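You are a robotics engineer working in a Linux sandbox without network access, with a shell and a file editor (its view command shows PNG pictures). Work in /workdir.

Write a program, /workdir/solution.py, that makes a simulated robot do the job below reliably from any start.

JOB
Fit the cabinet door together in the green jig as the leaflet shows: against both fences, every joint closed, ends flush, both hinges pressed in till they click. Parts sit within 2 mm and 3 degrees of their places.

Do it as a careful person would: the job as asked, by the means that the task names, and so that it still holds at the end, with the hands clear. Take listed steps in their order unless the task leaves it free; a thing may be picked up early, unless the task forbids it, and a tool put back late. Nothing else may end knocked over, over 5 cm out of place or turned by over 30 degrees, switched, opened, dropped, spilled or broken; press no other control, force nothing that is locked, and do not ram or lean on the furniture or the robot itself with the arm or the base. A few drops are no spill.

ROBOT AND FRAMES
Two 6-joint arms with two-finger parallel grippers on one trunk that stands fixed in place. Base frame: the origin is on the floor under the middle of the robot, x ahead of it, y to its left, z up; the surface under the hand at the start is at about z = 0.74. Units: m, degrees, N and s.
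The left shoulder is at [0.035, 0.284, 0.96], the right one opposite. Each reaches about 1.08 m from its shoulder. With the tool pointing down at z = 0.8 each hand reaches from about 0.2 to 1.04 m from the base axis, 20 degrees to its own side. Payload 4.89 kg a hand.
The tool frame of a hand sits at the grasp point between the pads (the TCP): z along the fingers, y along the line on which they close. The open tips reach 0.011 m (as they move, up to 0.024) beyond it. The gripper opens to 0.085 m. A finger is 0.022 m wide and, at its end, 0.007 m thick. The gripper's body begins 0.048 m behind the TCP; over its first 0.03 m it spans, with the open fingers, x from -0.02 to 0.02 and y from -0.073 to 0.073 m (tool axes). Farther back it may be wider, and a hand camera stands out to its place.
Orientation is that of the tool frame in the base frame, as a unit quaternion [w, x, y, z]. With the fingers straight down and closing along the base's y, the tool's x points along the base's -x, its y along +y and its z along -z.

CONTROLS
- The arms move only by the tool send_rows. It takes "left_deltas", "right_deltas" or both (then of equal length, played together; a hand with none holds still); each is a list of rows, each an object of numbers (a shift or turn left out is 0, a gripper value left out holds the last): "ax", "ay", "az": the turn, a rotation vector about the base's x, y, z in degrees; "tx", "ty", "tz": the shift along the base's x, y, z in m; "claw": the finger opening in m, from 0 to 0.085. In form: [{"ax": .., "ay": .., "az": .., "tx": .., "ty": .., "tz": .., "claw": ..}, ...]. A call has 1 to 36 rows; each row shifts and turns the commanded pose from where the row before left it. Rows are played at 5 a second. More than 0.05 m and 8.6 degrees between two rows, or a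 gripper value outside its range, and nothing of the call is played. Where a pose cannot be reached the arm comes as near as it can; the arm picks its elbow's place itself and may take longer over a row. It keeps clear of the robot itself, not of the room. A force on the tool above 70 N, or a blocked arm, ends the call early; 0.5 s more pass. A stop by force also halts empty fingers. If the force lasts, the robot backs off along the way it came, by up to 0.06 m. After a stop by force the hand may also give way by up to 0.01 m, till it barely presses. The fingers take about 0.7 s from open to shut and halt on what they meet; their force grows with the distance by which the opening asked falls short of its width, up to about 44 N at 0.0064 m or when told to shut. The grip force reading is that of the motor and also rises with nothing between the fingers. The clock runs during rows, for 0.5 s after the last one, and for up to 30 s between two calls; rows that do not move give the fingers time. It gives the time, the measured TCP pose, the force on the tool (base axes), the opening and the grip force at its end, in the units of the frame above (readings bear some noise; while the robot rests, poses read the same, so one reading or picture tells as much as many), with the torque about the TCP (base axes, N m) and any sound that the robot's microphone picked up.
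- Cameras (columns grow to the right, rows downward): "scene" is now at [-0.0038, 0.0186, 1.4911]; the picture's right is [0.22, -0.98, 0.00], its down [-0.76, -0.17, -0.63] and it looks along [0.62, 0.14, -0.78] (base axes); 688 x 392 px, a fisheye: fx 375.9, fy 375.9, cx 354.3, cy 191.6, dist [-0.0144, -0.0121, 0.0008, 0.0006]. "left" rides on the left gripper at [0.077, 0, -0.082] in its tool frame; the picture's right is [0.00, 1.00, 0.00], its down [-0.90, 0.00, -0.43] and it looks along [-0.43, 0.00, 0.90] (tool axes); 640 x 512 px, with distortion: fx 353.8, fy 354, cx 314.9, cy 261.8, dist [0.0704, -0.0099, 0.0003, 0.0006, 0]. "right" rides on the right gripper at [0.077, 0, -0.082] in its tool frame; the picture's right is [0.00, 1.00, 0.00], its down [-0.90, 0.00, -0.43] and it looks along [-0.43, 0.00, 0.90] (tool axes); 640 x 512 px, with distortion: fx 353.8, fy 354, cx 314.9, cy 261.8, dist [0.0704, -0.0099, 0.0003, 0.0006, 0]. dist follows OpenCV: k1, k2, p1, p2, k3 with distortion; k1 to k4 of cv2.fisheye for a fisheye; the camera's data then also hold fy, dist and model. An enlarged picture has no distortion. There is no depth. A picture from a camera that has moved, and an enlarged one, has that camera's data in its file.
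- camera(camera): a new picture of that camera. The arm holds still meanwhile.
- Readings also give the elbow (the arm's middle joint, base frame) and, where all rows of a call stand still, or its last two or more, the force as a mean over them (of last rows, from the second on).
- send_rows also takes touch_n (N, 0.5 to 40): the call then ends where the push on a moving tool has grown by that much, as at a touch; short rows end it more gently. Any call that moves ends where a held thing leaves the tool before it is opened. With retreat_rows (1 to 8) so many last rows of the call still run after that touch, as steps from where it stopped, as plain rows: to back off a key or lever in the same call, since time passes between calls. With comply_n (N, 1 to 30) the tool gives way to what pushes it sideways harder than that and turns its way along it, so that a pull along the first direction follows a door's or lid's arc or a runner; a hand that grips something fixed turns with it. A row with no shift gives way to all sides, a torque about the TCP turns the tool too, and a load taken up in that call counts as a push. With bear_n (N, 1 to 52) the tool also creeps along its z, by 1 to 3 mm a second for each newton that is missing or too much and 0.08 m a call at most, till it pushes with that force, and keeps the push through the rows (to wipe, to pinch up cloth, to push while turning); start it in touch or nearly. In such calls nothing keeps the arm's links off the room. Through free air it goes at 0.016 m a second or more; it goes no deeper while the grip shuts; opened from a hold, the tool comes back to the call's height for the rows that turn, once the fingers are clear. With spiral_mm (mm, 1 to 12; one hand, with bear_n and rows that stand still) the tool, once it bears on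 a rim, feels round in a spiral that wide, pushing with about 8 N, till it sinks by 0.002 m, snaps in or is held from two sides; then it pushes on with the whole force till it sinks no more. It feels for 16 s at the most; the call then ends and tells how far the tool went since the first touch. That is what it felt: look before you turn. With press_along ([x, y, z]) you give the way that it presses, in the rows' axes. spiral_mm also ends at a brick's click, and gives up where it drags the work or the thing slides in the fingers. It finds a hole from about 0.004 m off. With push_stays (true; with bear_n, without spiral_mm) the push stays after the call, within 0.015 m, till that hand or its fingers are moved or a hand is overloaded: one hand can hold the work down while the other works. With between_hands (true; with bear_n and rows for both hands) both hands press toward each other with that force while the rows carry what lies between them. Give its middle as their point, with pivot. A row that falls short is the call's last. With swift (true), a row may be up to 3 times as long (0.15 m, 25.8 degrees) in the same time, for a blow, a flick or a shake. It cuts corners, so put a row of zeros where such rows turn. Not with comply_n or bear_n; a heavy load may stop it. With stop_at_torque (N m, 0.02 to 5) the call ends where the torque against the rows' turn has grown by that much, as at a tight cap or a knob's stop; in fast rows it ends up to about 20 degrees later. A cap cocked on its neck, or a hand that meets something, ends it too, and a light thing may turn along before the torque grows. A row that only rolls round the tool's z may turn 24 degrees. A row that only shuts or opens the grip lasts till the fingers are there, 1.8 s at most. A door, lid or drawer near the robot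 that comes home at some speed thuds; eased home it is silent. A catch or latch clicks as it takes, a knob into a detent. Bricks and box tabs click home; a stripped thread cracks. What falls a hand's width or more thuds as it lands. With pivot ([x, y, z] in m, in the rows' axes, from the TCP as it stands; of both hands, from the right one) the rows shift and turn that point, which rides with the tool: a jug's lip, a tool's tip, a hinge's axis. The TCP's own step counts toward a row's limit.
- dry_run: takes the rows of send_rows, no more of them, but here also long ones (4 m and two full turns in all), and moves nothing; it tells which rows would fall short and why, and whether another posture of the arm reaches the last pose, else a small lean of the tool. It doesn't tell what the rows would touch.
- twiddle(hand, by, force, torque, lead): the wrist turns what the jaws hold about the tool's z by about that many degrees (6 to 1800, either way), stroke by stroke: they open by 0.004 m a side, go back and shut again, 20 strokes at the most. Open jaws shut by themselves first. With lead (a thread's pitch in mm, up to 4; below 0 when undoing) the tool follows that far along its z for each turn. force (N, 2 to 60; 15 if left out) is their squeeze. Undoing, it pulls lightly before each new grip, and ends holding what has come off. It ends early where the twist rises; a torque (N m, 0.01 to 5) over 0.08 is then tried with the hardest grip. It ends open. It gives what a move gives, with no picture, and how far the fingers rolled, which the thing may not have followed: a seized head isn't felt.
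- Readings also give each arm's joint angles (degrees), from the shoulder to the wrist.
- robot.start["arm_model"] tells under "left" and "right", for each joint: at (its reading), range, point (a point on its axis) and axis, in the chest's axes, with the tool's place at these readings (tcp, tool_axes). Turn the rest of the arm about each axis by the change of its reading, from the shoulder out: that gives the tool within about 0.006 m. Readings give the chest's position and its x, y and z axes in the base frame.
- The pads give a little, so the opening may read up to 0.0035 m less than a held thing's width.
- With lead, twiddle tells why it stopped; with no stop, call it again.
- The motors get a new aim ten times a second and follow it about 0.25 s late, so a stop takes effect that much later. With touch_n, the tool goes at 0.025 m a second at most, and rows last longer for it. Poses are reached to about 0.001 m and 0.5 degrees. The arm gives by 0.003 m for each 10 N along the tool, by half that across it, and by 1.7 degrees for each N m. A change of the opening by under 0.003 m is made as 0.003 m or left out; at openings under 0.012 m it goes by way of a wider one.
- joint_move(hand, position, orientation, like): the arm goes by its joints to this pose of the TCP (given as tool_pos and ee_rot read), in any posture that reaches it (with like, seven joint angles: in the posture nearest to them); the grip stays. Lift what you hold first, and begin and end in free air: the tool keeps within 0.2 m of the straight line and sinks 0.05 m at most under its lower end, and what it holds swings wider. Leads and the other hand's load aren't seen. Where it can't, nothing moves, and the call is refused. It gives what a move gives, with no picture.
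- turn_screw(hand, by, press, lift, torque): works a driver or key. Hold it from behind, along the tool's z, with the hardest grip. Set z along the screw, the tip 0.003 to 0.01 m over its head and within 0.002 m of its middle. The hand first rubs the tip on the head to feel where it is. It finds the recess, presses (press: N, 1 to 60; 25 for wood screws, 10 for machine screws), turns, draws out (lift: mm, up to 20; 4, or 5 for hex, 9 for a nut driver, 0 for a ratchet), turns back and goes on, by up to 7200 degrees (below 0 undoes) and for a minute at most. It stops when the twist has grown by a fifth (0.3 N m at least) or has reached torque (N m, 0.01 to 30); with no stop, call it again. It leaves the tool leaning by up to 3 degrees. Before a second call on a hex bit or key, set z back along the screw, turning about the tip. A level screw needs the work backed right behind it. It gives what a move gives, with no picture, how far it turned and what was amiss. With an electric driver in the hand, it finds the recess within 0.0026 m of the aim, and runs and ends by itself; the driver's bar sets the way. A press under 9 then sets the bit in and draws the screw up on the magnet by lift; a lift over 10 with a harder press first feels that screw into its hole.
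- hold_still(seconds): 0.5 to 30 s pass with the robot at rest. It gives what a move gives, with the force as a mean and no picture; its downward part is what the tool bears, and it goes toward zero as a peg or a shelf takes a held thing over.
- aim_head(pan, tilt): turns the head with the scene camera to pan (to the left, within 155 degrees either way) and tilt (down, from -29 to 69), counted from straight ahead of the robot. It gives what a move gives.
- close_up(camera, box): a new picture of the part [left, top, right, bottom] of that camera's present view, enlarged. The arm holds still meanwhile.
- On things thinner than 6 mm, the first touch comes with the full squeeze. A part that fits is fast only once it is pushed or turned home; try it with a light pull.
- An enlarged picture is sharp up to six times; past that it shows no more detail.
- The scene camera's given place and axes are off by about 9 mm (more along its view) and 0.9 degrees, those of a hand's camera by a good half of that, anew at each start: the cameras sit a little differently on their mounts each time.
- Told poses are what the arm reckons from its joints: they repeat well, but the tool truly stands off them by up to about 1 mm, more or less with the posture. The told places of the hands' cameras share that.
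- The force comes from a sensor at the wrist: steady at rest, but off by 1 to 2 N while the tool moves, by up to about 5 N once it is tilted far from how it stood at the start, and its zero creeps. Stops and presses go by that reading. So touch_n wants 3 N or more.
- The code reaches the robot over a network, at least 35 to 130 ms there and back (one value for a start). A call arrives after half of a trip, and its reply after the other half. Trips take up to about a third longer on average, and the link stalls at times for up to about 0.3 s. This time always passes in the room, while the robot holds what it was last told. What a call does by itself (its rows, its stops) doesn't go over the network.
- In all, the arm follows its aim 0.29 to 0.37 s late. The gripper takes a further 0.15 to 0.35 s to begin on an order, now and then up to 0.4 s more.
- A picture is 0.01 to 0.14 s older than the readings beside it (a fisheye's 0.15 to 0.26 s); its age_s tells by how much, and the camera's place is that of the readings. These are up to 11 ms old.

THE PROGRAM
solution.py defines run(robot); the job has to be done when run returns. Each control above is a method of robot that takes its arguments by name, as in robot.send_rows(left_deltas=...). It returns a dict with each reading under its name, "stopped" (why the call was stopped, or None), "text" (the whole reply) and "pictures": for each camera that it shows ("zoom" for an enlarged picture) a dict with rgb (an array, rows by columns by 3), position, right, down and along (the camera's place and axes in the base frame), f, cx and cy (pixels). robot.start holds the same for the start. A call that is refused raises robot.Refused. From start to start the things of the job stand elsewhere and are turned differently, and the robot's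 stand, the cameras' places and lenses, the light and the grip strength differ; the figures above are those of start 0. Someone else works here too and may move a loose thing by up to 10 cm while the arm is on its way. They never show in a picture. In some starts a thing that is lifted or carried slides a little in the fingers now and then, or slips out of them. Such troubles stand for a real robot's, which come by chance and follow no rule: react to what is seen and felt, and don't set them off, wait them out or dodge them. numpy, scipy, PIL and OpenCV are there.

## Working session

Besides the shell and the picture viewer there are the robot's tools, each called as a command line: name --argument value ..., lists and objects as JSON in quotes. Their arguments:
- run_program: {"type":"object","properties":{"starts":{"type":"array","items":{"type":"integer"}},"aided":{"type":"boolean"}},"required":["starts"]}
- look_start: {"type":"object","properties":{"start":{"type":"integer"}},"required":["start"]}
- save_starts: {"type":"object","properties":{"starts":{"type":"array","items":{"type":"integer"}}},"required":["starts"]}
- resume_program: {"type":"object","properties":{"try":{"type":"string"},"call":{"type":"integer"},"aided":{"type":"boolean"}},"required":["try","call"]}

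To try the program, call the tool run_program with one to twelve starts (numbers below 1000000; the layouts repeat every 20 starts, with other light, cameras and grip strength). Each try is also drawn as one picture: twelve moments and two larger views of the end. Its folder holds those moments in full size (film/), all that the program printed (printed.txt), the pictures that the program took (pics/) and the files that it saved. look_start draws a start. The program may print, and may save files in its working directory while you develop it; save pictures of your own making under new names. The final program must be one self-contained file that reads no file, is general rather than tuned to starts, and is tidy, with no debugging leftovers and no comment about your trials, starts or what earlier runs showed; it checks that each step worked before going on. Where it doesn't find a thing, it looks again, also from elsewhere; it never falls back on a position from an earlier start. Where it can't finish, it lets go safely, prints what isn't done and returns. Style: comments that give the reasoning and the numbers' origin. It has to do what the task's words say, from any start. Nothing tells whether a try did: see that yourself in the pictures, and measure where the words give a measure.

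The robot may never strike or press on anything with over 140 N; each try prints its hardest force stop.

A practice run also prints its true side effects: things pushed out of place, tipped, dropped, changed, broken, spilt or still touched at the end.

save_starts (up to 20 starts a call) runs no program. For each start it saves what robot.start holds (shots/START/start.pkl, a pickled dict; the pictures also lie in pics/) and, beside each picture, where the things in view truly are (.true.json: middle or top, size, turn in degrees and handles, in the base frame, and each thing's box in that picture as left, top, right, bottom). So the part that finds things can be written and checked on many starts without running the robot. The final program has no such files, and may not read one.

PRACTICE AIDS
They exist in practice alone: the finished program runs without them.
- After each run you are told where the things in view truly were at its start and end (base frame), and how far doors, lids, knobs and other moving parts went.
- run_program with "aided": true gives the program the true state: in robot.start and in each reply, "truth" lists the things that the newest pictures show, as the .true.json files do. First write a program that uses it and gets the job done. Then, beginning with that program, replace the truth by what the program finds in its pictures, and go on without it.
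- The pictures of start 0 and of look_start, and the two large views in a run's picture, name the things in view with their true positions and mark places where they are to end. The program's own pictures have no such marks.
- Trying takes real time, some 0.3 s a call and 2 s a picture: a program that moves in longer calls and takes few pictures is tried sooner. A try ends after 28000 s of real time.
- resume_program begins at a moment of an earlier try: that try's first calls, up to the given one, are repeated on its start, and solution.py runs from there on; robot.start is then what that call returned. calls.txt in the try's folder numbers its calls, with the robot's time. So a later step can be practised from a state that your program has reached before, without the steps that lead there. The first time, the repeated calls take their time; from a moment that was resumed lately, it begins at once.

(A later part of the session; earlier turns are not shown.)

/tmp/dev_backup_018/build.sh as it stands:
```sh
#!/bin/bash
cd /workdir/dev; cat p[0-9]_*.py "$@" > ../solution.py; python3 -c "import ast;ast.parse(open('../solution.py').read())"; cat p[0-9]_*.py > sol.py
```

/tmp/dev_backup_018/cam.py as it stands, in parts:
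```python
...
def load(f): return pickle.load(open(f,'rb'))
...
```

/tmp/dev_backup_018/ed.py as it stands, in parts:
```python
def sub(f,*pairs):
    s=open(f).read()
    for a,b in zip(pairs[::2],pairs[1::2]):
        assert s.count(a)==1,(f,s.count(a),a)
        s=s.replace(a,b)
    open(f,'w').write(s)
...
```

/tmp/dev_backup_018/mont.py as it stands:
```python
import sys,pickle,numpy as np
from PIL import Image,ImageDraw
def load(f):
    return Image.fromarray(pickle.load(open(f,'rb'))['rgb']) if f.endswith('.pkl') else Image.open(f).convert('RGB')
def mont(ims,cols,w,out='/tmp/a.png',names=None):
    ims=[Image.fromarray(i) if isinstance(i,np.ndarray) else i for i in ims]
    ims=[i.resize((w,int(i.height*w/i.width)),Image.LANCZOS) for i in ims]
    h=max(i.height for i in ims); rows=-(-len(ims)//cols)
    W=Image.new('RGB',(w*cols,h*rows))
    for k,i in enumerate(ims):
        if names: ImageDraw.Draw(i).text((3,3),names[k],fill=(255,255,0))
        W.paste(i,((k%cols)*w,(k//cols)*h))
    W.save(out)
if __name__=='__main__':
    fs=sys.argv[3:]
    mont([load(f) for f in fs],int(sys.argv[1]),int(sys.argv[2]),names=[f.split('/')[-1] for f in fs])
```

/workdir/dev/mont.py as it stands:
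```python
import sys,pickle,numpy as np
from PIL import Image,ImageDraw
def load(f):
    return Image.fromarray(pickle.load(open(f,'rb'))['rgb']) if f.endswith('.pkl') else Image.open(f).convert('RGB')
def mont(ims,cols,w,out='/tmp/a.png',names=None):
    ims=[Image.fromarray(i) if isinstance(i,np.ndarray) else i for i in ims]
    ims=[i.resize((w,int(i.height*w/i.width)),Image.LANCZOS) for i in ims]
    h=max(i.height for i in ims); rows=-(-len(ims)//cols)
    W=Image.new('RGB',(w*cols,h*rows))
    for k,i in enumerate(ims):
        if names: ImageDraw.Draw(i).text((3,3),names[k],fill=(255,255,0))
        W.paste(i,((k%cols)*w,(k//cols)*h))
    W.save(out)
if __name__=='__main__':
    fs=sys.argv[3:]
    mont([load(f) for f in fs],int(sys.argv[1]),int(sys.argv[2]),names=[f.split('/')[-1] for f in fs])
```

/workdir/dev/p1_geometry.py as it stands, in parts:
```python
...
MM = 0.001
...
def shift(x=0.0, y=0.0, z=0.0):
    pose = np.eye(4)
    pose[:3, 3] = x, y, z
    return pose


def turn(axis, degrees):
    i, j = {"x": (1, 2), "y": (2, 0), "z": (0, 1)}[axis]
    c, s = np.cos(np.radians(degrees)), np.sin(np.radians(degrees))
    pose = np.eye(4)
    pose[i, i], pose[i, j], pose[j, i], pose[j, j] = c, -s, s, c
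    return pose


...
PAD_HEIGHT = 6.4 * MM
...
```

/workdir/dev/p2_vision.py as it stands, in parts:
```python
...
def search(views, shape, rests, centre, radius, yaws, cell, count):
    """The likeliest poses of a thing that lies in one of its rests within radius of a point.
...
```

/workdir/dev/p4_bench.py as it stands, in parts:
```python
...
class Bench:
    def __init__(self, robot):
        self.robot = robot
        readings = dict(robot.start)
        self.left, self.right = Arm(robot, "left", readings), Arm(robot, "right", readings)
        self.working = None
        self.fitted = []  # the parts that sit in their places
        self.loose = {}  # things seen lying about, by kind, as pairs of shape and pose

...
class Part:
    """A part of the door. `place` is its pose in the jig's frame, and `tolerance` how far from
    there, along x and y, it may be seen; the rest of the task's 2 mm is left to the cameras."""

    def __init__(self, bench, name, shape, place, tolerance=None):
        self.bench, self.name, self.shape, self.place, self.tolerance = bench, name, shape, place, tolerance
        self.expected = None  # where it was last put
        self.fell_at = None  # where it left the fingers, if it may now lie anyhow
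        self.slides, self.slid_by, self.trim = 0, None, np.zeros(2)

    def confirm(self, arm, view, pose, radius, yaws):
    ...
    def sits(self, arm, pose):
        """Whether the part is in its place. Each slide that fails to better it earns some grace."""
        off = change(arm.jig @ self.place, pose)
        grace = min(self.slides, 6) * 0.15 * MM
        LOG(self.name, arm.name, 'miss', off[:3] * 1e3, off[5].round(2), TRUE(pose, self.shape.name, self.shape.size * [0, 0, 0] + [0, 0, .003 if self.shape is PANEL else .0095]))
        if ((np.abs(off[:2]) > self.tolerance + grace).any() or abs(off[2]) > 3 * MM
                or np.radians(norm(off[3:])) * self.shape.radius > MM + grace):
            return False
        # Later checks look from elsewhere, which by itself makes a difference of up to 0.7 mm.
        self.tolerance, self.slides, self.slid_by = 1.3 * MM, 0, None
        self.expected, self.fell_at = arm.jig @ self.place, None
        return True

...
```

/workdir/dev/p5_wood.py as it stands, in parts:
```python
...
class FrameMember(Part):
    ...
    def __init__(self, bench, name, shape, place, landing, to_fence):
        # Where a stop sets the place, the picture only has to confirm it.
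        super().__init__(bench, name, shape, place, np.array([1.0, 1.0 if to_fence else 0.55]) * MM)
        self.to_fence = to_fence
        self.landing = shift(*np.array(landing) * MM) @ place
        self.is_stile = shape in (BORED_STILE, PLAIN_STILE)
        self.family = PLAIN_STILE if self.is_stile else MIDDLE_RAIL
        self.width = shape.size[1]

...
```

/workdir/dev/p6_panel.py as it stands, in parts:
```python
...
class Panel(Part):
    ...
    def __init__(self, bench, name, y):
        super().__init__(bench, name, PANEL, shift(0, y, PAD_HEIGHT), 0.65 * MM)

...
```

```bash
cd /workdir/dev; cat > score.py <<'E'
# score.py N : digest of last N runs from the last aided view
import sys,glob,pickle,numpy as np,re
np.set_printoptions(precision=0,suppress=True,linewidth=200)
P={'bored stile':[(87,0)],'plain stile':[(-87,0)],'end rail':[(0,140),(0,-140)],'middle rail':[(0,0)],'door panel':[(0,70),(0,-70)],'press-in hinge':[(94.5,100),(94.5,-100)]}
for d in sorted(glob.glob('/workdir/runs/*'))[-int(sys.argv[1]):]:
    L=open(d+'/log.txt').read().splitlines()
    V=pickle.load(open(d+'/views.pkl','rb')); v=V[max(V)]; j=(np.round(v['jig'][:2,3]/.025)*25)
    print('==',d[14:],sum('-- ' in l for l in L),'rounds',L[-1][:12],'DONE' if any('DONE' in l for l in L) else 'NOT DONE')
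    if v['truth']:
        out=[]
        for t in v['truth']:
            if t['name'] in P:
                c=np.array(t['centre'])*1e3; e=min((c[:2]-j-p for p in P[t['name']]),key=np.linalg.norm); out.append(f"{t['name'][0]}{e[0]:+.0f}{e[1]:+.0f}"+('' if round(c[2]) in(761,762,802) else f"z{c[2]:.0f}"))
        print('  ',' '.join(out))
    for l in L:
        if re.search('TROUBLE|GAVE|spiral|firmer|slanted|reach'+('|'+sys.argv[2] if len(sys.argv)>2 else ''),l): print('  ',l[:170])
E
python3 score.py 3 "plan .* -1.0|in hand|pressed"; grep -E " miss " ../runs/019_start9/log.txt | sed -E 's/ at .* err/ err/; s/true yaw.*//' | cut -c1-130
```

```text
== 019_start11 40 rounds [441 785s] - DONE
   b+0+0 p+0+0 e+0+0 m+0+0 e+0+0 d+0+0 d-1+0 p-0+0 p-0+0
   [357 631s]   in hand [ 0.32 -0.58  0.81] 0.69 bore [ 0.17 -1.42  0.  ] 0.92 at [841.31 -50.3  844.53] yaw -89.9 tilt 0.4 err [ 0.31 -0.3  -0.47] true yaw -90.0 tilt 1
   [369 649s]   pressed [ -0.41  -0.46 -12.77] [-8.4  4.5 38.5] snap
   [416 749s]   in hand [0.18 0.05 0.98] 0.73 bore [ 1.39 -1.03  0.  ] 0.94 at [839.68 149.33 844.83] yaw -89.7 tilt 0.2 err [-0.32 -0.67 -0.17] true yaw -90.0 tilt 1
   [426 765s]   pressed [ -0.4   -0.24 -12.47] [-8.4  2.  33.9] snap
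== 019_start14 39 rounds [425 727s] - DONE
   b+0+0 p+100+384z749 e+0+0 m+0+0 e+0-1 d+0+0 d+0+0 p-130+399z792 p+34+403z759
   [368 634s]   in hand [-0.1  -0.2   2.54] 0.69 bore [0.35 0.02 0.  ] 0.93 at [841.96 -50.42 847.05] yaw -89.8 tilt 0.4 err [ -12.04 -603.42   88.05] true yaw -52.0 tilt 92
   [379 651s]   pressed [ -0.16  -0.25 -12.07] [-7.9  4.7 32.2] snap
   [402 693s]   in hand [0.71 0.08 1.26] 0.76 bore [0.7  0.34 0.  ] 0.95 at [842.12 149.18 846.65] yaw -89.4 tilt 0.3 err [ -11.88 -403.82   87.65] true yaw -52.0 tilt 92
   [410 707s]   pressed [ -0.04   0.23 -11.97] [-4.3  0.6 18.7] snap
== 019_start9 43 rounds [465 840s] - DONE
   b+0+0 p-1+0 e-1+0 m+0+0 e+0+0 d+1+0 d+1+0 p-0+0 p-0+0
   [379 683s]   in hand [1.81 0.36 0.28] 0.69 bore [ 0.11 -0.61  0.  ] 0.9 at [941.05   0.93 845.79] yaw -89.6 tilt 0.2 err [ 236.05 -510.07   96.79] true yaw 23.0 tilt 110
   [389 698s]   pressed [ -0.28  -0.22 -12.37] [-4.1 -0.1 18.2] snap
   [438 797s]   in hand [ 1.12  0.48 -0.96] 0.67 bore [ 0.67 -0.53  0.  ] 0.93 at [940.66 200.52 845.85] yaw -90.0 tilt 0.3 err [0.66 0.52 0.85] true yaw -90.0 tilt 1
   [448 812s]   pressed [  0.13   0.3  -12.77] [-0.2  1.  19.9] snap
[31 55s] bored stile left miss [-75.37 233.21 -12.  ] 91.03 err [0.14 1.22 0.67] 
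[47 85s] bored stile left miss [-12.6  -10.12   0.  ] 0.01 err [0.91 0.9  0.67] 
[61 106s] bored stile left miss [ 0.17 -0.05  0.  ] -0.03 err [0.68 0.96 0.67] 
[71 122s] first end rail right miss [ -25.92 -458.92  -12.  ] 68.57 err [0.76 0.41 0.97] 
[85 157s] first end rail left miss [-24.39 -12.29   0.3 ] 0.03 err [0.51 1.34 0.97] 
[100 180s] first end rail left miss [0.6  0.47 0.  ] 0.02 err [0.51 1.1  0.67] 
[106 189s] first panel right miss [ 111.88 -414.48   42.6 ] -65.5 err [1.74 1.12 0.47] 
[122 227s] first panel left miss [-9.05 -8.45  0.3 ] 0.19 err [0.15 1.18 0.87] 
[131 242s] first panel left miss [-0.39  0.06  0.  ] 0.22 err [8.82 9.69 0.57] 
[137 252s] middle rail right miss [-183.24 -220.49  -12.  ] -86.22 err [1.82 0.84 0.97] 
[151 278s] middle rail right miss [-85.06 -12.32  -0.  ] -0.18 err [100.01 209.01  12.97] 
[164 304s] middle rail left miss [ 0.11 -0.34  0.3 ] -0.01 err [184.62 221.29  12.97] 
[170 314s] second panel right miss [ 187.35 -267.77   42.6 ] -65.49 err [1.63 1.27 0.47] 
[184 347s] second panel left miss [-12.12 -12.11   0.3 ] 0.23 err [  -2.3  -142.47    0.87] 
[194 363s] second panel left miss [-0.31  0.27  0.  ] 0.47 err [   9.5  -130.1     0.57] 
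[200 374s] second end rail right miss [-115.18 -343.63  -12.  ] -107.29 err [1.28 0.69 0.97] 
[216 401s] second end rail right miss [-84.74 -12.64  -0.  ] -0.21 err [ -83.28 -292.31    0.97] 
[229 422s] second end rail right miss [-0.04 -0.91 -0.  ] -0.02 err [   1.42 -280.59    0.97] 
[244 441s] second end rail right miss [ 0.04  0.1  -0.  ] -0.01 err [   1.5  -279.58    0.97] 
[247 451s] bored stile left miss [ 0.08 -0.17  0.  ] -0.02 err [0.59 0.84 0.67] 
[249 453s] first end rail left miss [0.34 0.17 0.  ] 0.02 err [0.24 0.8  0.67] 
[251 454s] first panel left miss [-0.04  0.32  0.  ] 0.97 err [9.17 9.95 0.57] 
[261 469s] first panel left miss [0.02 0.14 0.  ] 0.94 err [9.23 9.78 0.57] 
[273 485s] first panel left miss [0.12 0.16 0.  ] 0.25 err [0.33 0.8  0.57] 
[275 487s] middle rail left miss [ 0.01 -0.17  0.  ] 0.02 err [0.52 1.46 0.67] 
[277 488s] second panel left miss [-0.27  0.61  0.  ] 0.77 err [0.55 1.25 0.57] 
[287 502s] second panel left miss [-0.03  0.26  0.  ] 0.99 err [-0.21  0.89  0.57] 
[295 514s] second panel left miss [ 0.11  0.09 -0.  ] 1.01 err [-0.07  0.73  0.57] 
[305 528s] second panel left miss [ 0.24 -0.06 -0.  ] 0.96 err [0.06 0.57 0.57] 
[313 544s] plain stile left miss [134.27 342.21 -12.  ] 91.49 err [0.78 0.47 0.67] 
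[330 590s] plain stile left miss [-24.11 -10.43   0.  ] 0.07 err [0.4  0.83 0.67] 
[344 610s] plain stile left miss [-0.16  0.75  0.  ] -0.07 err [24.36 12.    0.67] 
[453 821s] bored stile left miss [-0.42 -0.64  0.  ] 0.1 err [0.09 0.37 0.67] 
[455 823s] first end rail left miss [-0.    0.29  0.  ] 0.01 err [0.9  0.92 0.67] 
[457 825s] middle rail left miss [ 0.   -0.01  0.  ] 0.02 err [0.51 0.63 0.67] 
[460 831s] second end rail right miss [-0.    0.07 -0.  ] 0.06 err [1.46 0.4  0.97] 
[462 833s] plain stile right miss [-0.55  1.   -0.3 ] 0.07 err [1.52 1.08 0.67] 
```

View /workdir/runs/019_start14/film.png

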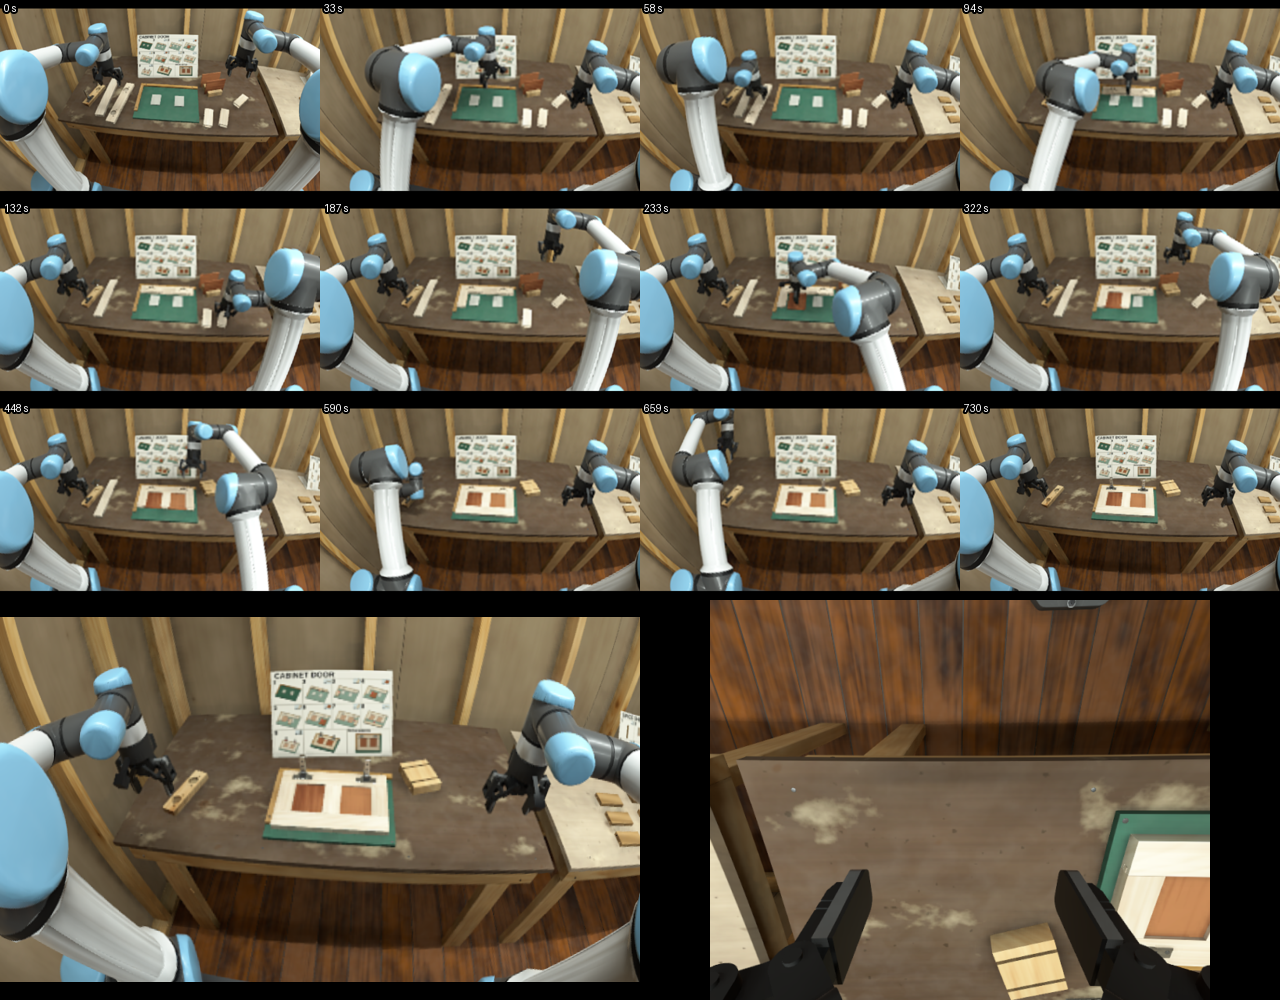

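```bash
cd /workdir; ls runs | head -12; ls runs/001_*/ runs/001_*/pics | head -30; grep -E " miss " runs/019_start14/log.txt | tail -5 | cut -c1-70; du -sh runs
```

```text
002_start0
003_start0
004_start0
005_start14
006_start0
007_start0
008_start0
008_start1
008_start10
008_start11
008_start17
008_start2
[415 715s] bored stile left miss [ 0.28 -0.66  0.  ] -0.02 at [813.18 
[417 718s] first end rail left miss [-0.    0.66  0.  ] -0.01 at [725.
[419 720s] middle rail left miss [-0.    0.55  0.  ] 0.01 at [725.9   
[421 722s] second end rail left miss [-0.47  0.3  -0.8 ] -0.01 at [725
[423 724s] plain stile left miss [0.05 0.39 0.  ] -0.01 at [638.95  49
1.6G	runsls: cannot access 'runs/001_*/': No such file or directory
ls: cannot access 'runs/001_*/pics': No such file or directory
```

```bash
cd /workdir; ls runs/002_start0/pics runs/003_start0/pics | grep png | head -40; head -20 runs/002_start0/calls.txt | cut -c1-150; df -h /workdir | tail -1
```

```text
000_left.png
000_right.png
000_scene.png
001_zoom.png
002_zoom.png
003_zoom.png
004_zoom.png
005_zoom.png
006_zoom.png
007_zoom.png
008_left.png
000_left.png
000_right.png
000_scene.png
005_zoom.png
008_zoom.png
012_zoom.png
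016_zoom.png
019_zoom.png
023_zoom.png
026_zoom.png
030_zoom.png
032_left.png
037_left.png
039_zoom.png
043_left.png
045_zoom.png
049_left.png
051_zoom.png
055_left.png
057_zoom.png
062_right.png
064_zoom.png
068_right.png
070_zoom.png
073_right.png
076_zoom.png
079_right.png
082_zoom.png
1 0.1 s close_up
2 0.4 s close_up
3 0.8 s close_up
4 1.2 s close_up
5 1.6 s close_up
6 1.9 s close_up
7 2.3 s close_up
8 2.7 s camera
/dev/vda        252G  3.0G   79G   4% /
```

```bash
cd /workdir; python3 dev/mont.py 3 600 runs/002_start0/pics/00{1,2,3,4,5,6}_zoom.png
```

```text
(no output)
```

View /tmp/a.png

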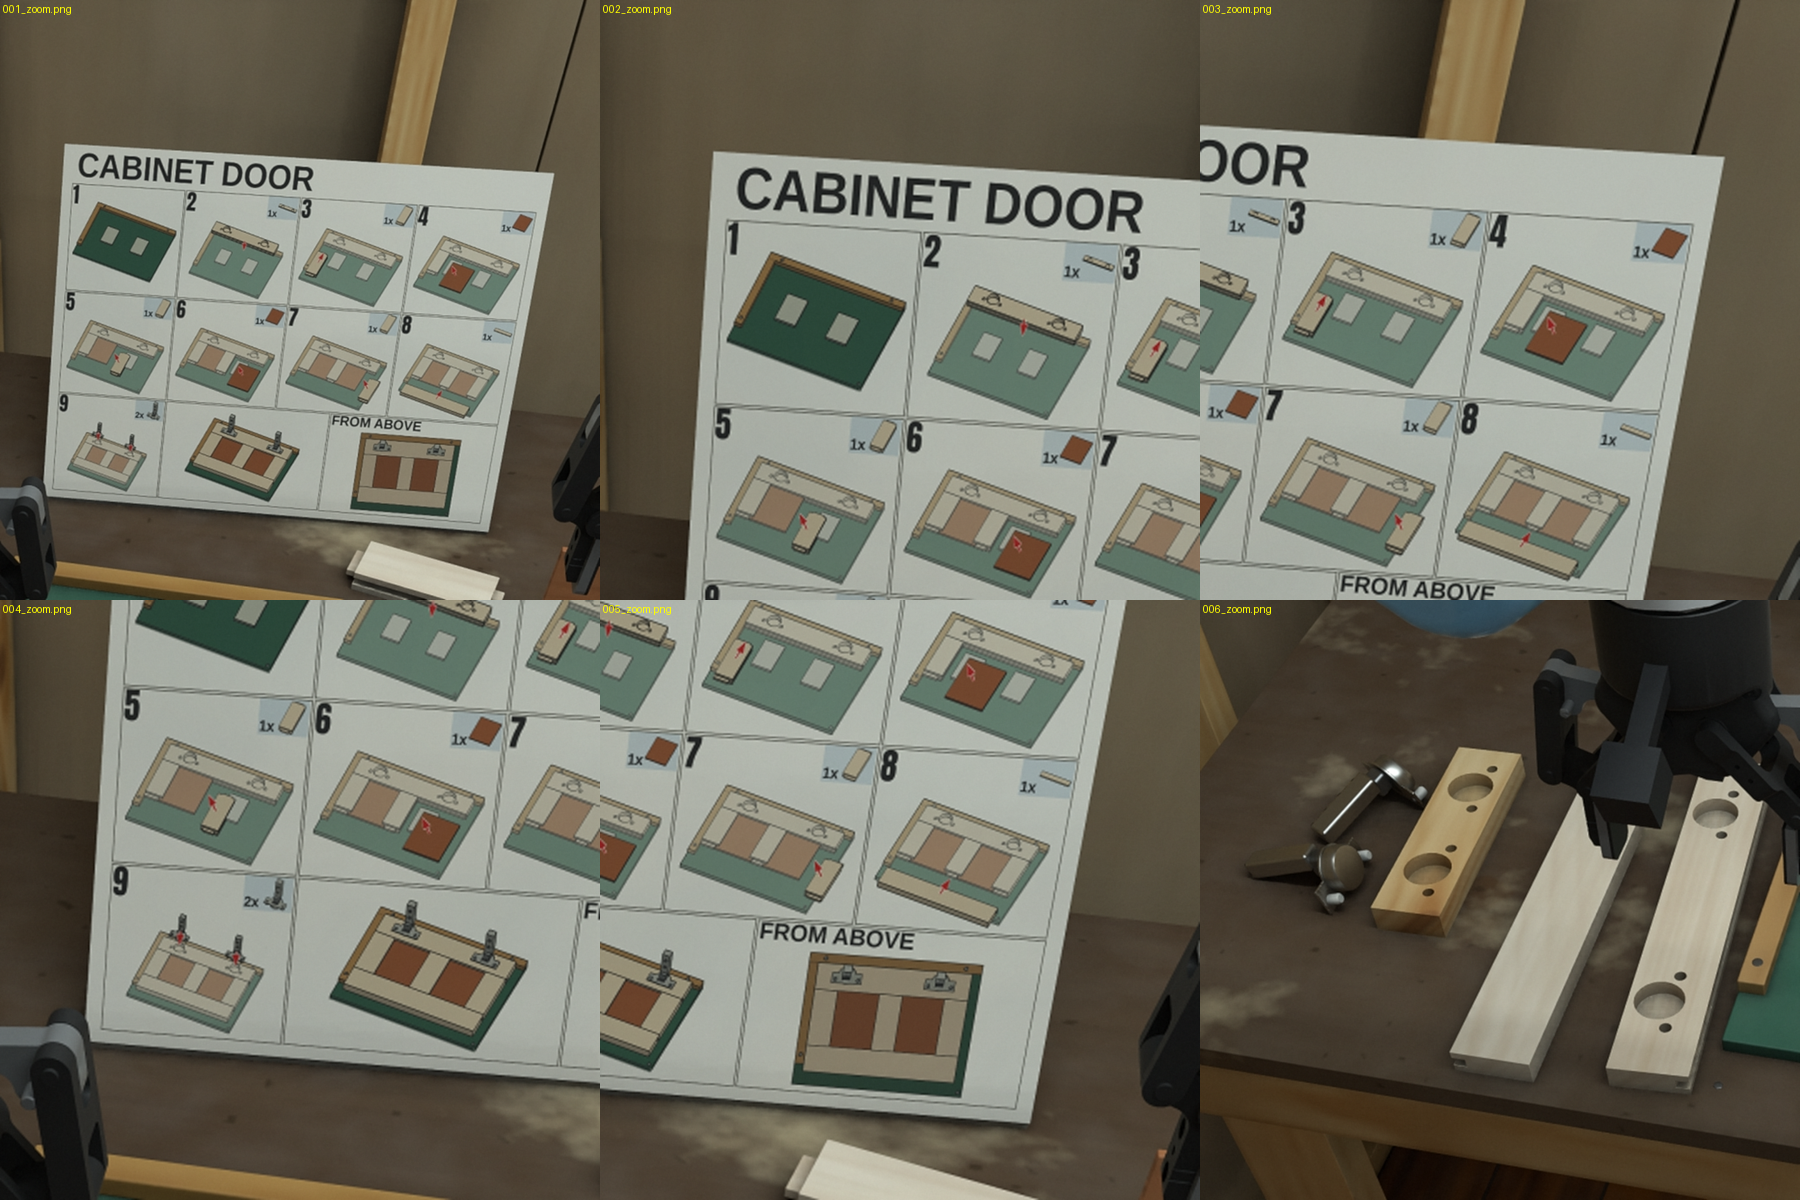

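```bash
cd /workdir/dev; cat > q.py <<'E'
from ed import *
sub('p4_bench.py','''    there, along x and y, it may be seen; the rest of the task's 2 mm is left to the cameras."""''',
'''    there it may be seen, along x and y and in turn. The rest of the task's 2 mm and 3 degrees is
    left to the cameras' errors."""''',
'''        grace = min(self.slides, 6) * 0.15 * MM
''','''        grace = 1 + 0.15 * min(self.slides, 5)
''',
'''        if ((np.abs(off[:2]) > self.tolerance + grace).any() or abs(off[2]) > 3 * MM
                or np.radians(norm(off[3:])) * self.shape.radius > MM + grace):
''','''        if (np.abs([*off[:2], norm(off[3:])]) > grace * np.array(self.tolerance)).any() or abs(off[2]) > 3 * MM:
''',
'''        self.tolerance, self.slides, self.slid_by = 1.3 * MM, 0, None
''','''        self.tolerance = np.maximum(self.tolerance, [1.2 * MM, 1.2 * MM, 0])
        self.slides, self.slid_by = 0, None
''')
sub('p5_wood.py','''        # Where a stop sets the place, the picture only has to confirm it.
        super().__init__(bench, name, shape, place, np.array([1.0, 1.0 if to_fence else 0.55]) * MM)
''','''        # Where a stop sets the place, the picture only has to confirm it. A turn may move the ends by 1 mm.
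        super().__init__(bench, name, shape, place, (MM, MM if to_fence else 0.65 * MM, np.degrees(MM / shape.radius)))
''')
sub('p6_panel.py','shift(0, y, PAD_HEIGHT), 0.65 * MM)','shift(0, y, PAD_HEIGHT), (0.7 * MM, 0.7 * MM, 1.2))')
E
python3 q.py && ./build.sh d_run.py
```

```text
(no output)
```

run_program --starts '[1,5,10,2,19,17,3,13]' --aided true

```text
start 1: the program ran to its end; ended at 950 s after 526 calls; force stops 0; side effects: none; picture: runs/020_start1/film.png
truly, at the start (base frame, m): bored stile middle [0.723, 0.341, 0.749], turned 0.0 degrees; plain stile middle [0.742, 0.44, 0.749], turned 3.0 degrees; end rail middle [0.667, -0.258, 0.749], turned -85.0 degrees; middle rail middle [0.639, -0.156, 0.749], turned -77.0 degrees; end rail middle [0.63, -0.348, 0.749], turned 98.0 degrees; door panel middle [0.809, -0.261, 0.801], turned 0.0 degrees; door panel middle [0.866, -0.221, 0.801], turned 0.0 degrees; press-in hinge middle [0.609, 0.588, 0.749], turned 150.0 degrees; press-in hinge middle [0.786, 0.638, 0.749], turned 143.0 degrees; hinge holder middle [0.725, 0.526, 0.751], turned 2.0 degrees; panel holder middle [0.837, -0.241, 0.757], turned -55.0 degrees
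truly, at the end (base frame, m): bored stile middle [0.812, 0.1, 0.761], turned -90.0 degrees; plain stile middle [0.638, 0.1, 0.761], turned -90.0 degrees; end rail middle [0.725, 0.24, 0.761], turned -90.0 degrees; middle rail middle [0.725, 0.1, 0.761], turned -90.0 degrees; end rail middle [0.724, -0.039, 0.761], turned 90.0 degrees; door panel middle [0.726, 0.17, 0.761], turned -90.0 degrees; door panel middle [0.725, 0.03, 0.761], turned -90.0 degrees; press-in hinge middle [0.819, 0.0, 0.802], turned -90.0 degrees; press-in hinge middle [0.819, 0.2, 0.802], turned -90.0 degrees; hinge holder middle [0.725, 0.526, 0.751], turned 2.0 degrees; panel holder middle [0.837, -0.241, 0.757], turned -55.0 degrees
bored stile: a part slipped out of the fingers
first end rail: a part slipped out of the fingers
first end rail: the first end rail is no longer where it was
middle rail: a part slipped out of the fingers
first hinge: the first hinge did not enter its bore

start 5: the program ran to its end; ended at 833 s after 451 calls; force stops 0; side effects: none; picture: runs/020_start5/film.png
truly, at the start (base frame, m): bored stile middle [0.73, 0.292, 0.749], turned -2.0 degrees; plain stile middle [0.795, 0.402, 0.749], turned 1.0 degrees; end rail middle [0.61, -0.273, 0.749], turned -90.0 degrees; middle rail middle [0.618, -0.179, 0.749], turned 72.0 degrees; end rail middle [0.62, -0.445, 0.749], turned -102.0 degrees; door panel middle [0.763, -0.223, 0.801], turned -90.0 degrees; door panel middle [0.822, -0.26, 0.801], turned -90.0 degrees; press-in hinge middle [0.73, 0.549, 0.749], turned -3.0 degrees; press-in hinge middle [0.847, 0.532, 0.749], turned 34.0 degrees; panel holder middle [0.793, -0.242, 0.757], turned -122.0 degrees; hinge holder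 middle [0.728, 0.477, 0.751], turned -1.0 degrees
truly, at the end (base frame, m): bored stile middle [0.812, 0.05, 0.761], turned -90.0 degrees; plain stile middle [0.638, 0.05, 0.761], turned -90.0 degrees; end rail middle [0.725, 0.19, 0.761], turned -90.0 degrees; middle rail middle [0.725, 0.049, 0.761], turned 90.0 degrees; end rail middle [0.725, -0.09, 0.761], turned 90.0 degrees; door panel middle [0.725, 0.12, 0.761], turned -90.0 degrees; door panel middle [0.726, -0.02, 0.761], turned -90.0 degrees; press-in hinge middle [0.819, -0.05, 0.802], turned -90.0 degrees; press-in hinge middle [0.819, 0.15, 0.802], turned -90.0 degrees; hinge holder middle [0.728, 0.477, 0.751], turned -1.0 degrees; panel holder middle [0.792, -0.241, 0.757], turned -122.0 degrees
bored stile: a part slipped out of the fingers
plain stile: the plain stile is no longer where it was
second hinge: stopped in row 3 (left hand): it sank and bears again, or is held from two sides; the commanded pose is now the measured one

start 10: the program ran to its end; ended at 774 s after 457 calls; force stops 0; side effects: none; picture: runs/020_start10/film.png
truly, at the start (base frame, m): bored stile middle [0.742, 0.381, 0.749], turned -2.0 degrees; plain stile middle [0.802, 0.49, 0.749], turned -173.0 degrees; end rail middle [0.964, -0.189, 0.749], turned 137.0 degrees; middle rail middle [0.626, -0.202, 0.749], turned 156.0 degrees; end rail middle [0.636, -0.374, 0.749], turned 55.0 degrees; door panel middle [0.769, -0.124, 0.801], turned 90.0 degrees; door panel middle [0.839, -0.118, 0.801], turned 90.0 degrees; press-in hinge middle [0.76, 0.616, 0.759], turned -40.0 degrees; hinge holder middle [0.743, 0.585, 0.751], turned 0.0 degrees; leaflet middle [1.07, 0.141,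 0.873], turned -95.0 degrees
truly, at the end (base frame, m): bored stile middle [0.812, 0.15, 0.761], turned -90.0 degrees; plain stile middle [0.802, 0.49, 0.749], turned -173.0 degrees; end rail middle [0.725, 0.009, 0.761], turned 90.0 degrees; middle rail middle [0.725, 0.15, 0.761], turned -90.0 degrees; end rail middle [0.725, 0.29, 0.761], turned -90.0 degrees; door panel middle [0.725, 0.219, 0.761], turned -90.0 degrees; door panel middle [0.725, 0.081, 0.761], turned -89.0 degrees; press-in hinge middle [0.618, 0.696, 0.749], turned -137.0 degrees; press-in hinge middle [0.76, 0.616, 0.759], turned -40.0 degrees; hinge holder middle [0.743, 0.585, 0.751], turned 0.0 degrees; panel holder middle [0.763, -0.123, 0.757], turned -58.0 degrees
plain stile: the plain stile is no longer where it was
plain stile: the plain stile is no longer where it was
plain stile: the plain stile is no longer where it was
plain stile: the plain stile is no longer where it was
plain stile: the plain stile is no longer where it was
plain stile: the plain stile is no longer where it was
plain stile: the plain stile is no longer where it was
plain stile: the plain stile is no longer where it was
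plain stile: the plain stile is no longer where it was
plain stile: the plain stile is no longer where it was
plain stile: the plain stile is no longer where it was
plain stile: the plain stile is no longer where it was
plain stile: the plain stile is no longer where it was
plain stile: the plain stile is no longer where it was
plain stile: the plain stile is no longer where it was
plain stile: the plain stile is no longer where it was
plain stile: the plain stile is no longer where it was
plain stile: the plain stile is no longer where it was
plain stile: the plain stile is no longer where it was
plain stile: the plain stile is no longer where it was
the plain stile could not be fitted

start 2: the program ran to its end; ended at 1148 s after 708 calls; force stops 0; side effects: none; picture: runs/020_start2/film.png
truly, at the start (base frame, m): bored stile middle [0.743, 0.386, 0.749], turned 1.0 degrees; plain stile middle [0.773, 0.497, 0.749], turned -2.0 degrees; end rail middle [0.671, -0.201, 0.749], turned -87.0 degrees; middle rail middle [0.668, -0.105, 0.749], turned 99.0 degrees; end rail middle [0.707, -0.382, 0.749], turned -98.0 degrees; door panel middle [0.818, -0.207, 0.801], turned 0.0 degrees; door panel middle [0.877, -0.169, 0.801], turned 0.0 degrees; press-in hinge middle [0.724, 0.66, 0.749], turned -89.0 degrees; press-in hinge middle [0.891, 0.642, 0.759], turned -73.0 degrees; panel holder middle [0.847, -0.188, 0.757], turned -56.0 degrees
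truly, at the end (base frame, m): 
bored stile: the bored stile is no longer where it was
the second end rail could not be fitted

start 19: the program ran to its end; ended at 720 s after 384 calls; force stops 0; side effects: none; picture: runs/020_start19/film.png
truly, at the start (base frame, m): bored stile middle [0.767, 0.388, 0.749], turned 1.0 degrees; plain stile middle [0.776, 0.493, 0.749], turned 6.0 degrees; end rail middle [0.74, -0.194, 0.749], turned -110.0 degrees; middle rail middle [0.694, -0.101, 0.749], turned -92.0 degrees; end rail middle [0.776, -0.356, 0.749], turned -133.0 degrees; door panel middle [0.878, -0.134, 0.801], turned 0.0 degrees; door panel middle [0.945, -0.154, 0.801], turned 0.0 degrees; press-in hinge middle [0.677, 0.616, 0.759], turned 32.0 degrees; press-in hinge middle [0.805, 0.665, 0.749], turned -69.0 degrees; hinge holder middle [0.77, 0.58, 0.751], turned 0.0 degrees
truly, at the end (base frame, m): bored stile middle [0.862, 0.15, 0.761], turned -90.0 degrees; plain stile middle [0.688, 0.15, 0.761], turned -90.0 degrees; end rail middle [0.775, 0.29, 0.761], turned -90.0 degrees; middle rail middle [0.775, 0.15, 0.761], turned -90.0 degrees; end rail middle [0.775, 0.01, 0.761], turned 90.0 degrees; door panel middle [0.775, 0.22, 0.761], turned -89.0 degrees; door panel middle [0.776, 0.08, 0.761], turned -89.0 degrees; press-in hinge middle [0.869, 0.25, 0.802], turned -90.0 degrees; press-in hinge middle [0.869, 0.05, 0.802], turned -90.0 degrees; hinge holder middle [0.77, 0.58, 0.751], turned 0.0 degrees

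start 17: the program ran to its end; ended at 718 s after 413 calls; force stops 0; side effects: none; picture: runs/020_start17/film.png
truly, at the start (base frame, m): bored stile middle [0.729, 0.302, 0.749], turned 2.0 degrees; plain stile middle [0.737, 0.39, 0.749], turned 0.0 degrees; end rail middle [0.648, -0.415, 0.749], turned 9.0 degrees; middle rail middle [0.624, -0.185, 0.749], turned -94.0 degrees; end rail middle [0.997, -0.222, 0.749], turned -28.0 degrees; door panel middle [0.761, -0.282, 0.801], turned 0.0 degrees; door panel middle [0.824, -0.252, 0.801], turned 0.0 degrees; press-in hinge middle [0.734, 0.6, 0.749], turned -148.0 degrees; press-in hinge middle [0.686, 0.484, 0.792], turned 4.0 degrees; hinge holder middle [0.639, 0.48, 0.751], turned 4.0 degrees; panel holder middle [0.792, -0.267, 0.757], turned -64.0 degrees
truly, at the end (base frame, m):

start 3: the program ran to its end; ended at 875 s after 513 calls; force stops 0; side effects: none; picture: runs/020_start3/film.png
truly, at the start (base frame, m): bored stile middle [0.819, 0.256, 0.749], turned -177.0 degrees; plain stile middle [0.64, 0.349, 0.749], turned -1.0 degrees; end rail middle [0.505, -0.515, 0.749], turned 76.0 degrees; middle rail middle [0.509, -0.24, 0.749], turned -98.0 degrees; end rail middle [0.59, -0.363, 0.749], turned 160.0 degrees; door panel middle [0.738, -0.306, 0.801], turned -90.0 degrees; door panel middle [0.801, -0.336, 0.801], turned -90.0 degrees; press-in hinge middle [0.575, 0.514, 0.749], turned -25.0 degrees; press-in hinge middle [0.687, 0.533, 0.749], turned -155.0 degrees; panel holder middle [0.769, -0.321, 0.757], turned -115.0 degrees; hinge holder middle [0.62, 0.43, 0.751], turned 0.0 degrees
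truly, at the end (base frame, m): bored stile middle [0.712, 0.0, 0.761], turned -90.0 degrees; plain stile middle [0.538, 0.0, 0.761], turned -90.0 degrees; end rail middle [0.625, 0.14, 0.761], turned -90.0 degrees; middle rail middle [0.625, 0.0, 0.761], turned -90.0 degrees; end rail middle [0.624, -0.141, 0.761], turned 90.0 degrees; door panel middle [0.625, 0.069, 0.761], turned -90.0 degrees; door panel middle [0.625, -0.07, 0.761], turned -90.0 degrees; press-in hinge middle [0.719, -0.1, 0.802], turned -90.0 degrees; press-in hinge middle [0.719, 0.1, 0.802], turned -90.0 degrees; hinge holder middle [0.62, 0.43, 0.751], turned 0.0 degrees; panel holder middle [0.769, -0.321, 0.757], turned -115.0 degrees

start 13: the program ran to its end; ended at 1683 s after 870 calls; force stops 0; side effects: none; picture: runs/020_start13/film.png
truly, at the start (base frame, m): bored stile middle [0.778, 0.209, 0.749], turned -6.0 degrees; plain stile middle [0.798, 0.304, 0.749], turned 2.0 degrees; end rail middle [0.683, -0.402, 0.749], turned -102.0 degrees; middle rail middle [0.689, -0.292, 0.749], turned -101.0 degrees; end rail middle [0.777, -0.529, 0.749], turned 67.0 degrees; door panel middle [0.847, -0.369, 0.801], turned -90.0 degrees; door panel middle [0.911, -0.397, 0.801], turned -90.0 degrees; press-in hinge middle [0.72, 0.467, 0.749], turned 125.0 degrees; press-in hinge middle [0.867, 0.518, 0.749], turned 40.0 degrees; panel holder middle [0.879, -0.383, 0.757], turned -114.0 degrees
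truly, at the end (base frame, m): bored stile middle [0.862, -0.05, 0.761], turned -90.0 degrees; plain stile middle [0.688, -0.05, 0.761], turned -90.0 degrees; end rail middle [0.775, 0.09, 0.761], turned -90.0 degrees; middle rail middle [0.775, -0.05, 0.761], turned -90.0 degrees; end rail middle [0.775, -0.19, 0.761], turned 90.0 degrees; door panel middle [0.775, 0.02, 0.761], turned -90.0 degrees; door panel middle [0.776, -0.12, 0.761], turned -90.0 degrees; press-in hinge middle [0.922, -0.138, 0.798], turned -100.0 degrees; press-in hinge middle [0.963, -0.149, 0.76], turned -87.0 degrees; hinge holder middle [0.791, 0.423, 0.751], turned 24.0 degrees
first hinge: the left arm fell short of its aim
first hinge: the left arm fell short of its aim
first hinge: the first hinge lies where the fingers cannot take it
first hinge: the first hinge lies where the fingers cannot take it
first hinge: the first hinge lies where the fingers cannot take it
first hinge: the first hinge lies where the fingers cannot take it
first hinge: the first hinge lies where the fingers cannot take it
first hinge: the first hinge lies where the fingers cannot take it
first hinge: the first hinge lies where the fingers cannot take it
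first hinge: the first hinge lies where the fingers cannot take it
first hinge: the first hinge lies where the fingers cannot take it
first hinge: the first hinge lies where the fingers cannot take it
first hinge: the first hinge lies where the fingers cannot take it
first hinge: the first hinge lies where the fingers cannot take it
first hinge: the first hinge lies where the fingers cannot take it
first hinge: the first hinge lies where the fingers cannot take it
the first hinge could not be fitted
```

```bash
cd /workdir/runs; f(){ sed -E 's/ at .* err/ err/; s/true yaw.*//' | cut -c1-150; }; echo 10; grep -A12 -m1 -- '-- plain stile' 020_start10/log.txt | f; echo 2; grep -A45 -m1 -- '-- second end rail' 020_start2/log.txt | grep -v -E "took|confirm|grooves|--"| f; grep -E "(panel|middle rail).* miss" 020_start2/log.txt | f | tail -9; echo 13; grep -A62 -m1 -- '-- first hinge' 020_start13/log.txt | grep -v -E "took|inspect|last look|--" | cut -c1-170
```

```text
10
[303 549s] -- plain stile
[305 552s]   seen [0.74]
[305 552s]   bores [0.01 0.02]
[307 556s]   inspect [807.68 489.4  752.17] 7.6 0.94
[307 556s]   bores [0.01 0.02]
[311 564s]   bands [2.2  1.27]
[313 567s]   seen [0.56]
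[313 567s]   bores [0.01 0.05]
[315 571s]   inspect [811.21 158.91 771.17] 90.0 0.71
[315 571s]   bores [0.02 0.18]
[319 577s]   bands [0.18 0.06]
[319 577s] plain stile left miss [173.4    9.74  19.  ] 179.96 err [   9.21 -331.09   31.67] 
[319 577s]   plan 0 0.002 False
2
[238 417s]   seen [0.73 0.42 0.37]
[240 420s]   inspect [ 708.46 -383.01  740.97] 172.4 0.79
[240 420s] second end rail right miss [ -69.55 -391.82  -12.  ] 171.91 err [ 1.46 -1.01  1.47] 
[240 420s]   plan 0 0.002 False
[242 423s]   last look [ 0.1  -0.58  0.  ] 0.86
[246 430s]   level 0.049
[249 439s] err [ -82.12 -294.95   23.26] 
[252 444s]   down [ 0.32 -0.18  0.1 ]
[257 451s] second end rail right miss [-83.98 -15.02  -0.  ] 0.11 err [ -80.97 -296.22    1.47] 
[265 462s]   sideways 0.0 [-0.3 -2.3  3.4]
[266 468s]   ahead -1.2 0.4 [-14.1  -1.2   2.7]
[272 476s] second end rail right miss [-1.04 -2.25 -0.  ] -0.07 err [   1.98 -283.45    1.47] 
[279 485s]   sideways 0.7 [-1.1 -2.   3.6]
[280 486s]   ahead -1.7 0.1 [-14.4  -1.5   5.4]
[286 494s] second end rail right miss [-0.85  0.22 -0.  ] 0.11 err [ 2.17 -0.98  1.47] 
[289 504s] bored stile left miss [0.27 0.04 0.  ] -0.04 err [0.88 0.   0.87] 
[291 506s] first end rail left miss [0.95 0.65 0.  ] 0.0 err [0.87 0.18 0.87] 
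[293 508s]   on pad 0.98
[293 508s] first panel left miss [-0.12  1.05  0.  ] 0.77 err [0.15 0.58 0.77] 
[295 510s] middle rail left miss [0.11 1.11 0.  ] 0.12 err [0.72 0.64 0.87] 
[297 512s]   on pad 0.97
[297 512s] second panel left miss [-0.31  1.16  0.  ] 1.05 err [0.64 0.69 0.77] 
[299 515s]   seen [0.95]
[299 515s]   bores [0.01 0.01]
[301 518s]   inspect [773.08 496.65 740.37] 178.1 0.96
[194 334s] middle rail left miss [0.14 0.79 0.  ] 0.01 err [0.76 0.32 0.87] 
[200 344s] second panel right miss [  98.47 -249.76   42.6 ] -43.97 err [ 1.42 -1.28  0.97] 
[216 377s] second panel right miss [-10.78 -12.89  -0.  ] 1.83 err [ 1.68 -1.09  1.37] 
[225 396s] second panel left miss [-0.14  0.36  0.6 ] 1.64 err [10.82 12.89  1.37] 
[234 410s] second panel left miss [-0.71  0.36  0.  ] 1.56 err [10.25 12.88  0.77] 
[293 508s] first panel left miss [-0.12  1.05  0.  ] 0.77 err [0.15 0.58 0.77] 
[295 510s] middle rail left miss [0.11 1.11 0.  ] 0.12 err [0.72 0.64 0.87] 
[297 512s] second panel left miss [-0.31  1.16  0.  ] 1.05 err [0.64 0.69 0.77] 
[431 749s] middle rail left miss [-0.    0.96  0.  ] -0.03 err [0.61 0.48 0.87] 
13
[323 556s]   holder 0.93 glints [0.85 0.54 0.75 0.7  0.45 0.75]
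[331 570s] first hinge at [867.11 518.13 749.7 ] yaw 40.6 tilt 110.5 err [0.11 0.13 0.7 ] true yaw 40.0 tilt 110
[331 570s]   plan 110 0 0 -90
[339 594s]   down [ 0.34 -0.33  2.04]
[346 604s] first hinge at [734.16 219.45 749.77] yaw -89.4 tilt 110.3 err [0.16 0.45 0.77] true yaw -89.0 tilt 110
[346 604s]   plan 0 50 60 -45
[355 628s]   down [ 0.6   0.07 -1.03]
[362 640s] first hinge at [733.81 220.56 782.15] yaw -45.2 tilt 0.4 err [-0.19  0.56  0.15] true yaw -45.0 tilt 0
[368 653s] KEY left hand out of reach, approached as far as the arm can row 13 (row 13: joint 3 at its end (1 is at the shoulder); short by 0.003 m and 0.0 degrees)
[368 653s] TROUBLE the left arm fell short of its aim
[378 670s]   holder 0.71 glints [0.7  0.44 0.75 0.51 0.21 0.75 0.69 0.12 0.75 0.51 0.08 0.75 0.55 0.15 0.75 0.6  0.13 0.75]
[390 689s] first hinge at [719.79 466.97 749.89] yaw 125.2 tilt 110.5 err [-0.21 -0.03  0.89] true yaw 125.0 tilt 110
[390 689s]   plan 110 1 0 -90
[399 715s]   down [0.34 0.47 1.94]
[406 725s] first hinge at [734.62 219.54 749.48] yaw -89.7 tilt 110.0 err [-0.38 -0.46  0.48] true yaw -90.0 tilt 110
[406 725s]   plan 0 50 60 -45
[414 747s]   down [-0.6   0.07 -0.33]
[421 760s] first hinge at [732.93 219.73 783.37] yaw -44.0 tilt 0.4 err [-1.07 -0.27  1.37] true yaw -44.0 tilt 0
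[427 773s] KEY left hand out of reach, approached as far as the arm can row 13 (row 13: joint 3 at its end (1 is at the shoulder); short by 0.004 m and 0.0 degrees)
[427 773s] TROUBLE the left arm fell short of its aim
[437 789s]   holder 0.71 glints [0.69 0.12 0.75 0.51 0.21 0.75 0.51 0.08 0.75 0.55 0.14 0.75 0.6  0.13 0.75]
[451 815s]   holder 0.93 glints []
[453 818s]   holder 0.94 glints [0.99 0.07 0.75 0.85 0.03 0.75 0.69 0.12 0.75]
[467 845s]   holder 0.48 glints [ 0.91 -0.16  0.75  0.91  0.06  0.75  0.6  -0.27  0.75  0.64 -0.23  0.75  0.47 -0.03  0.75]
```

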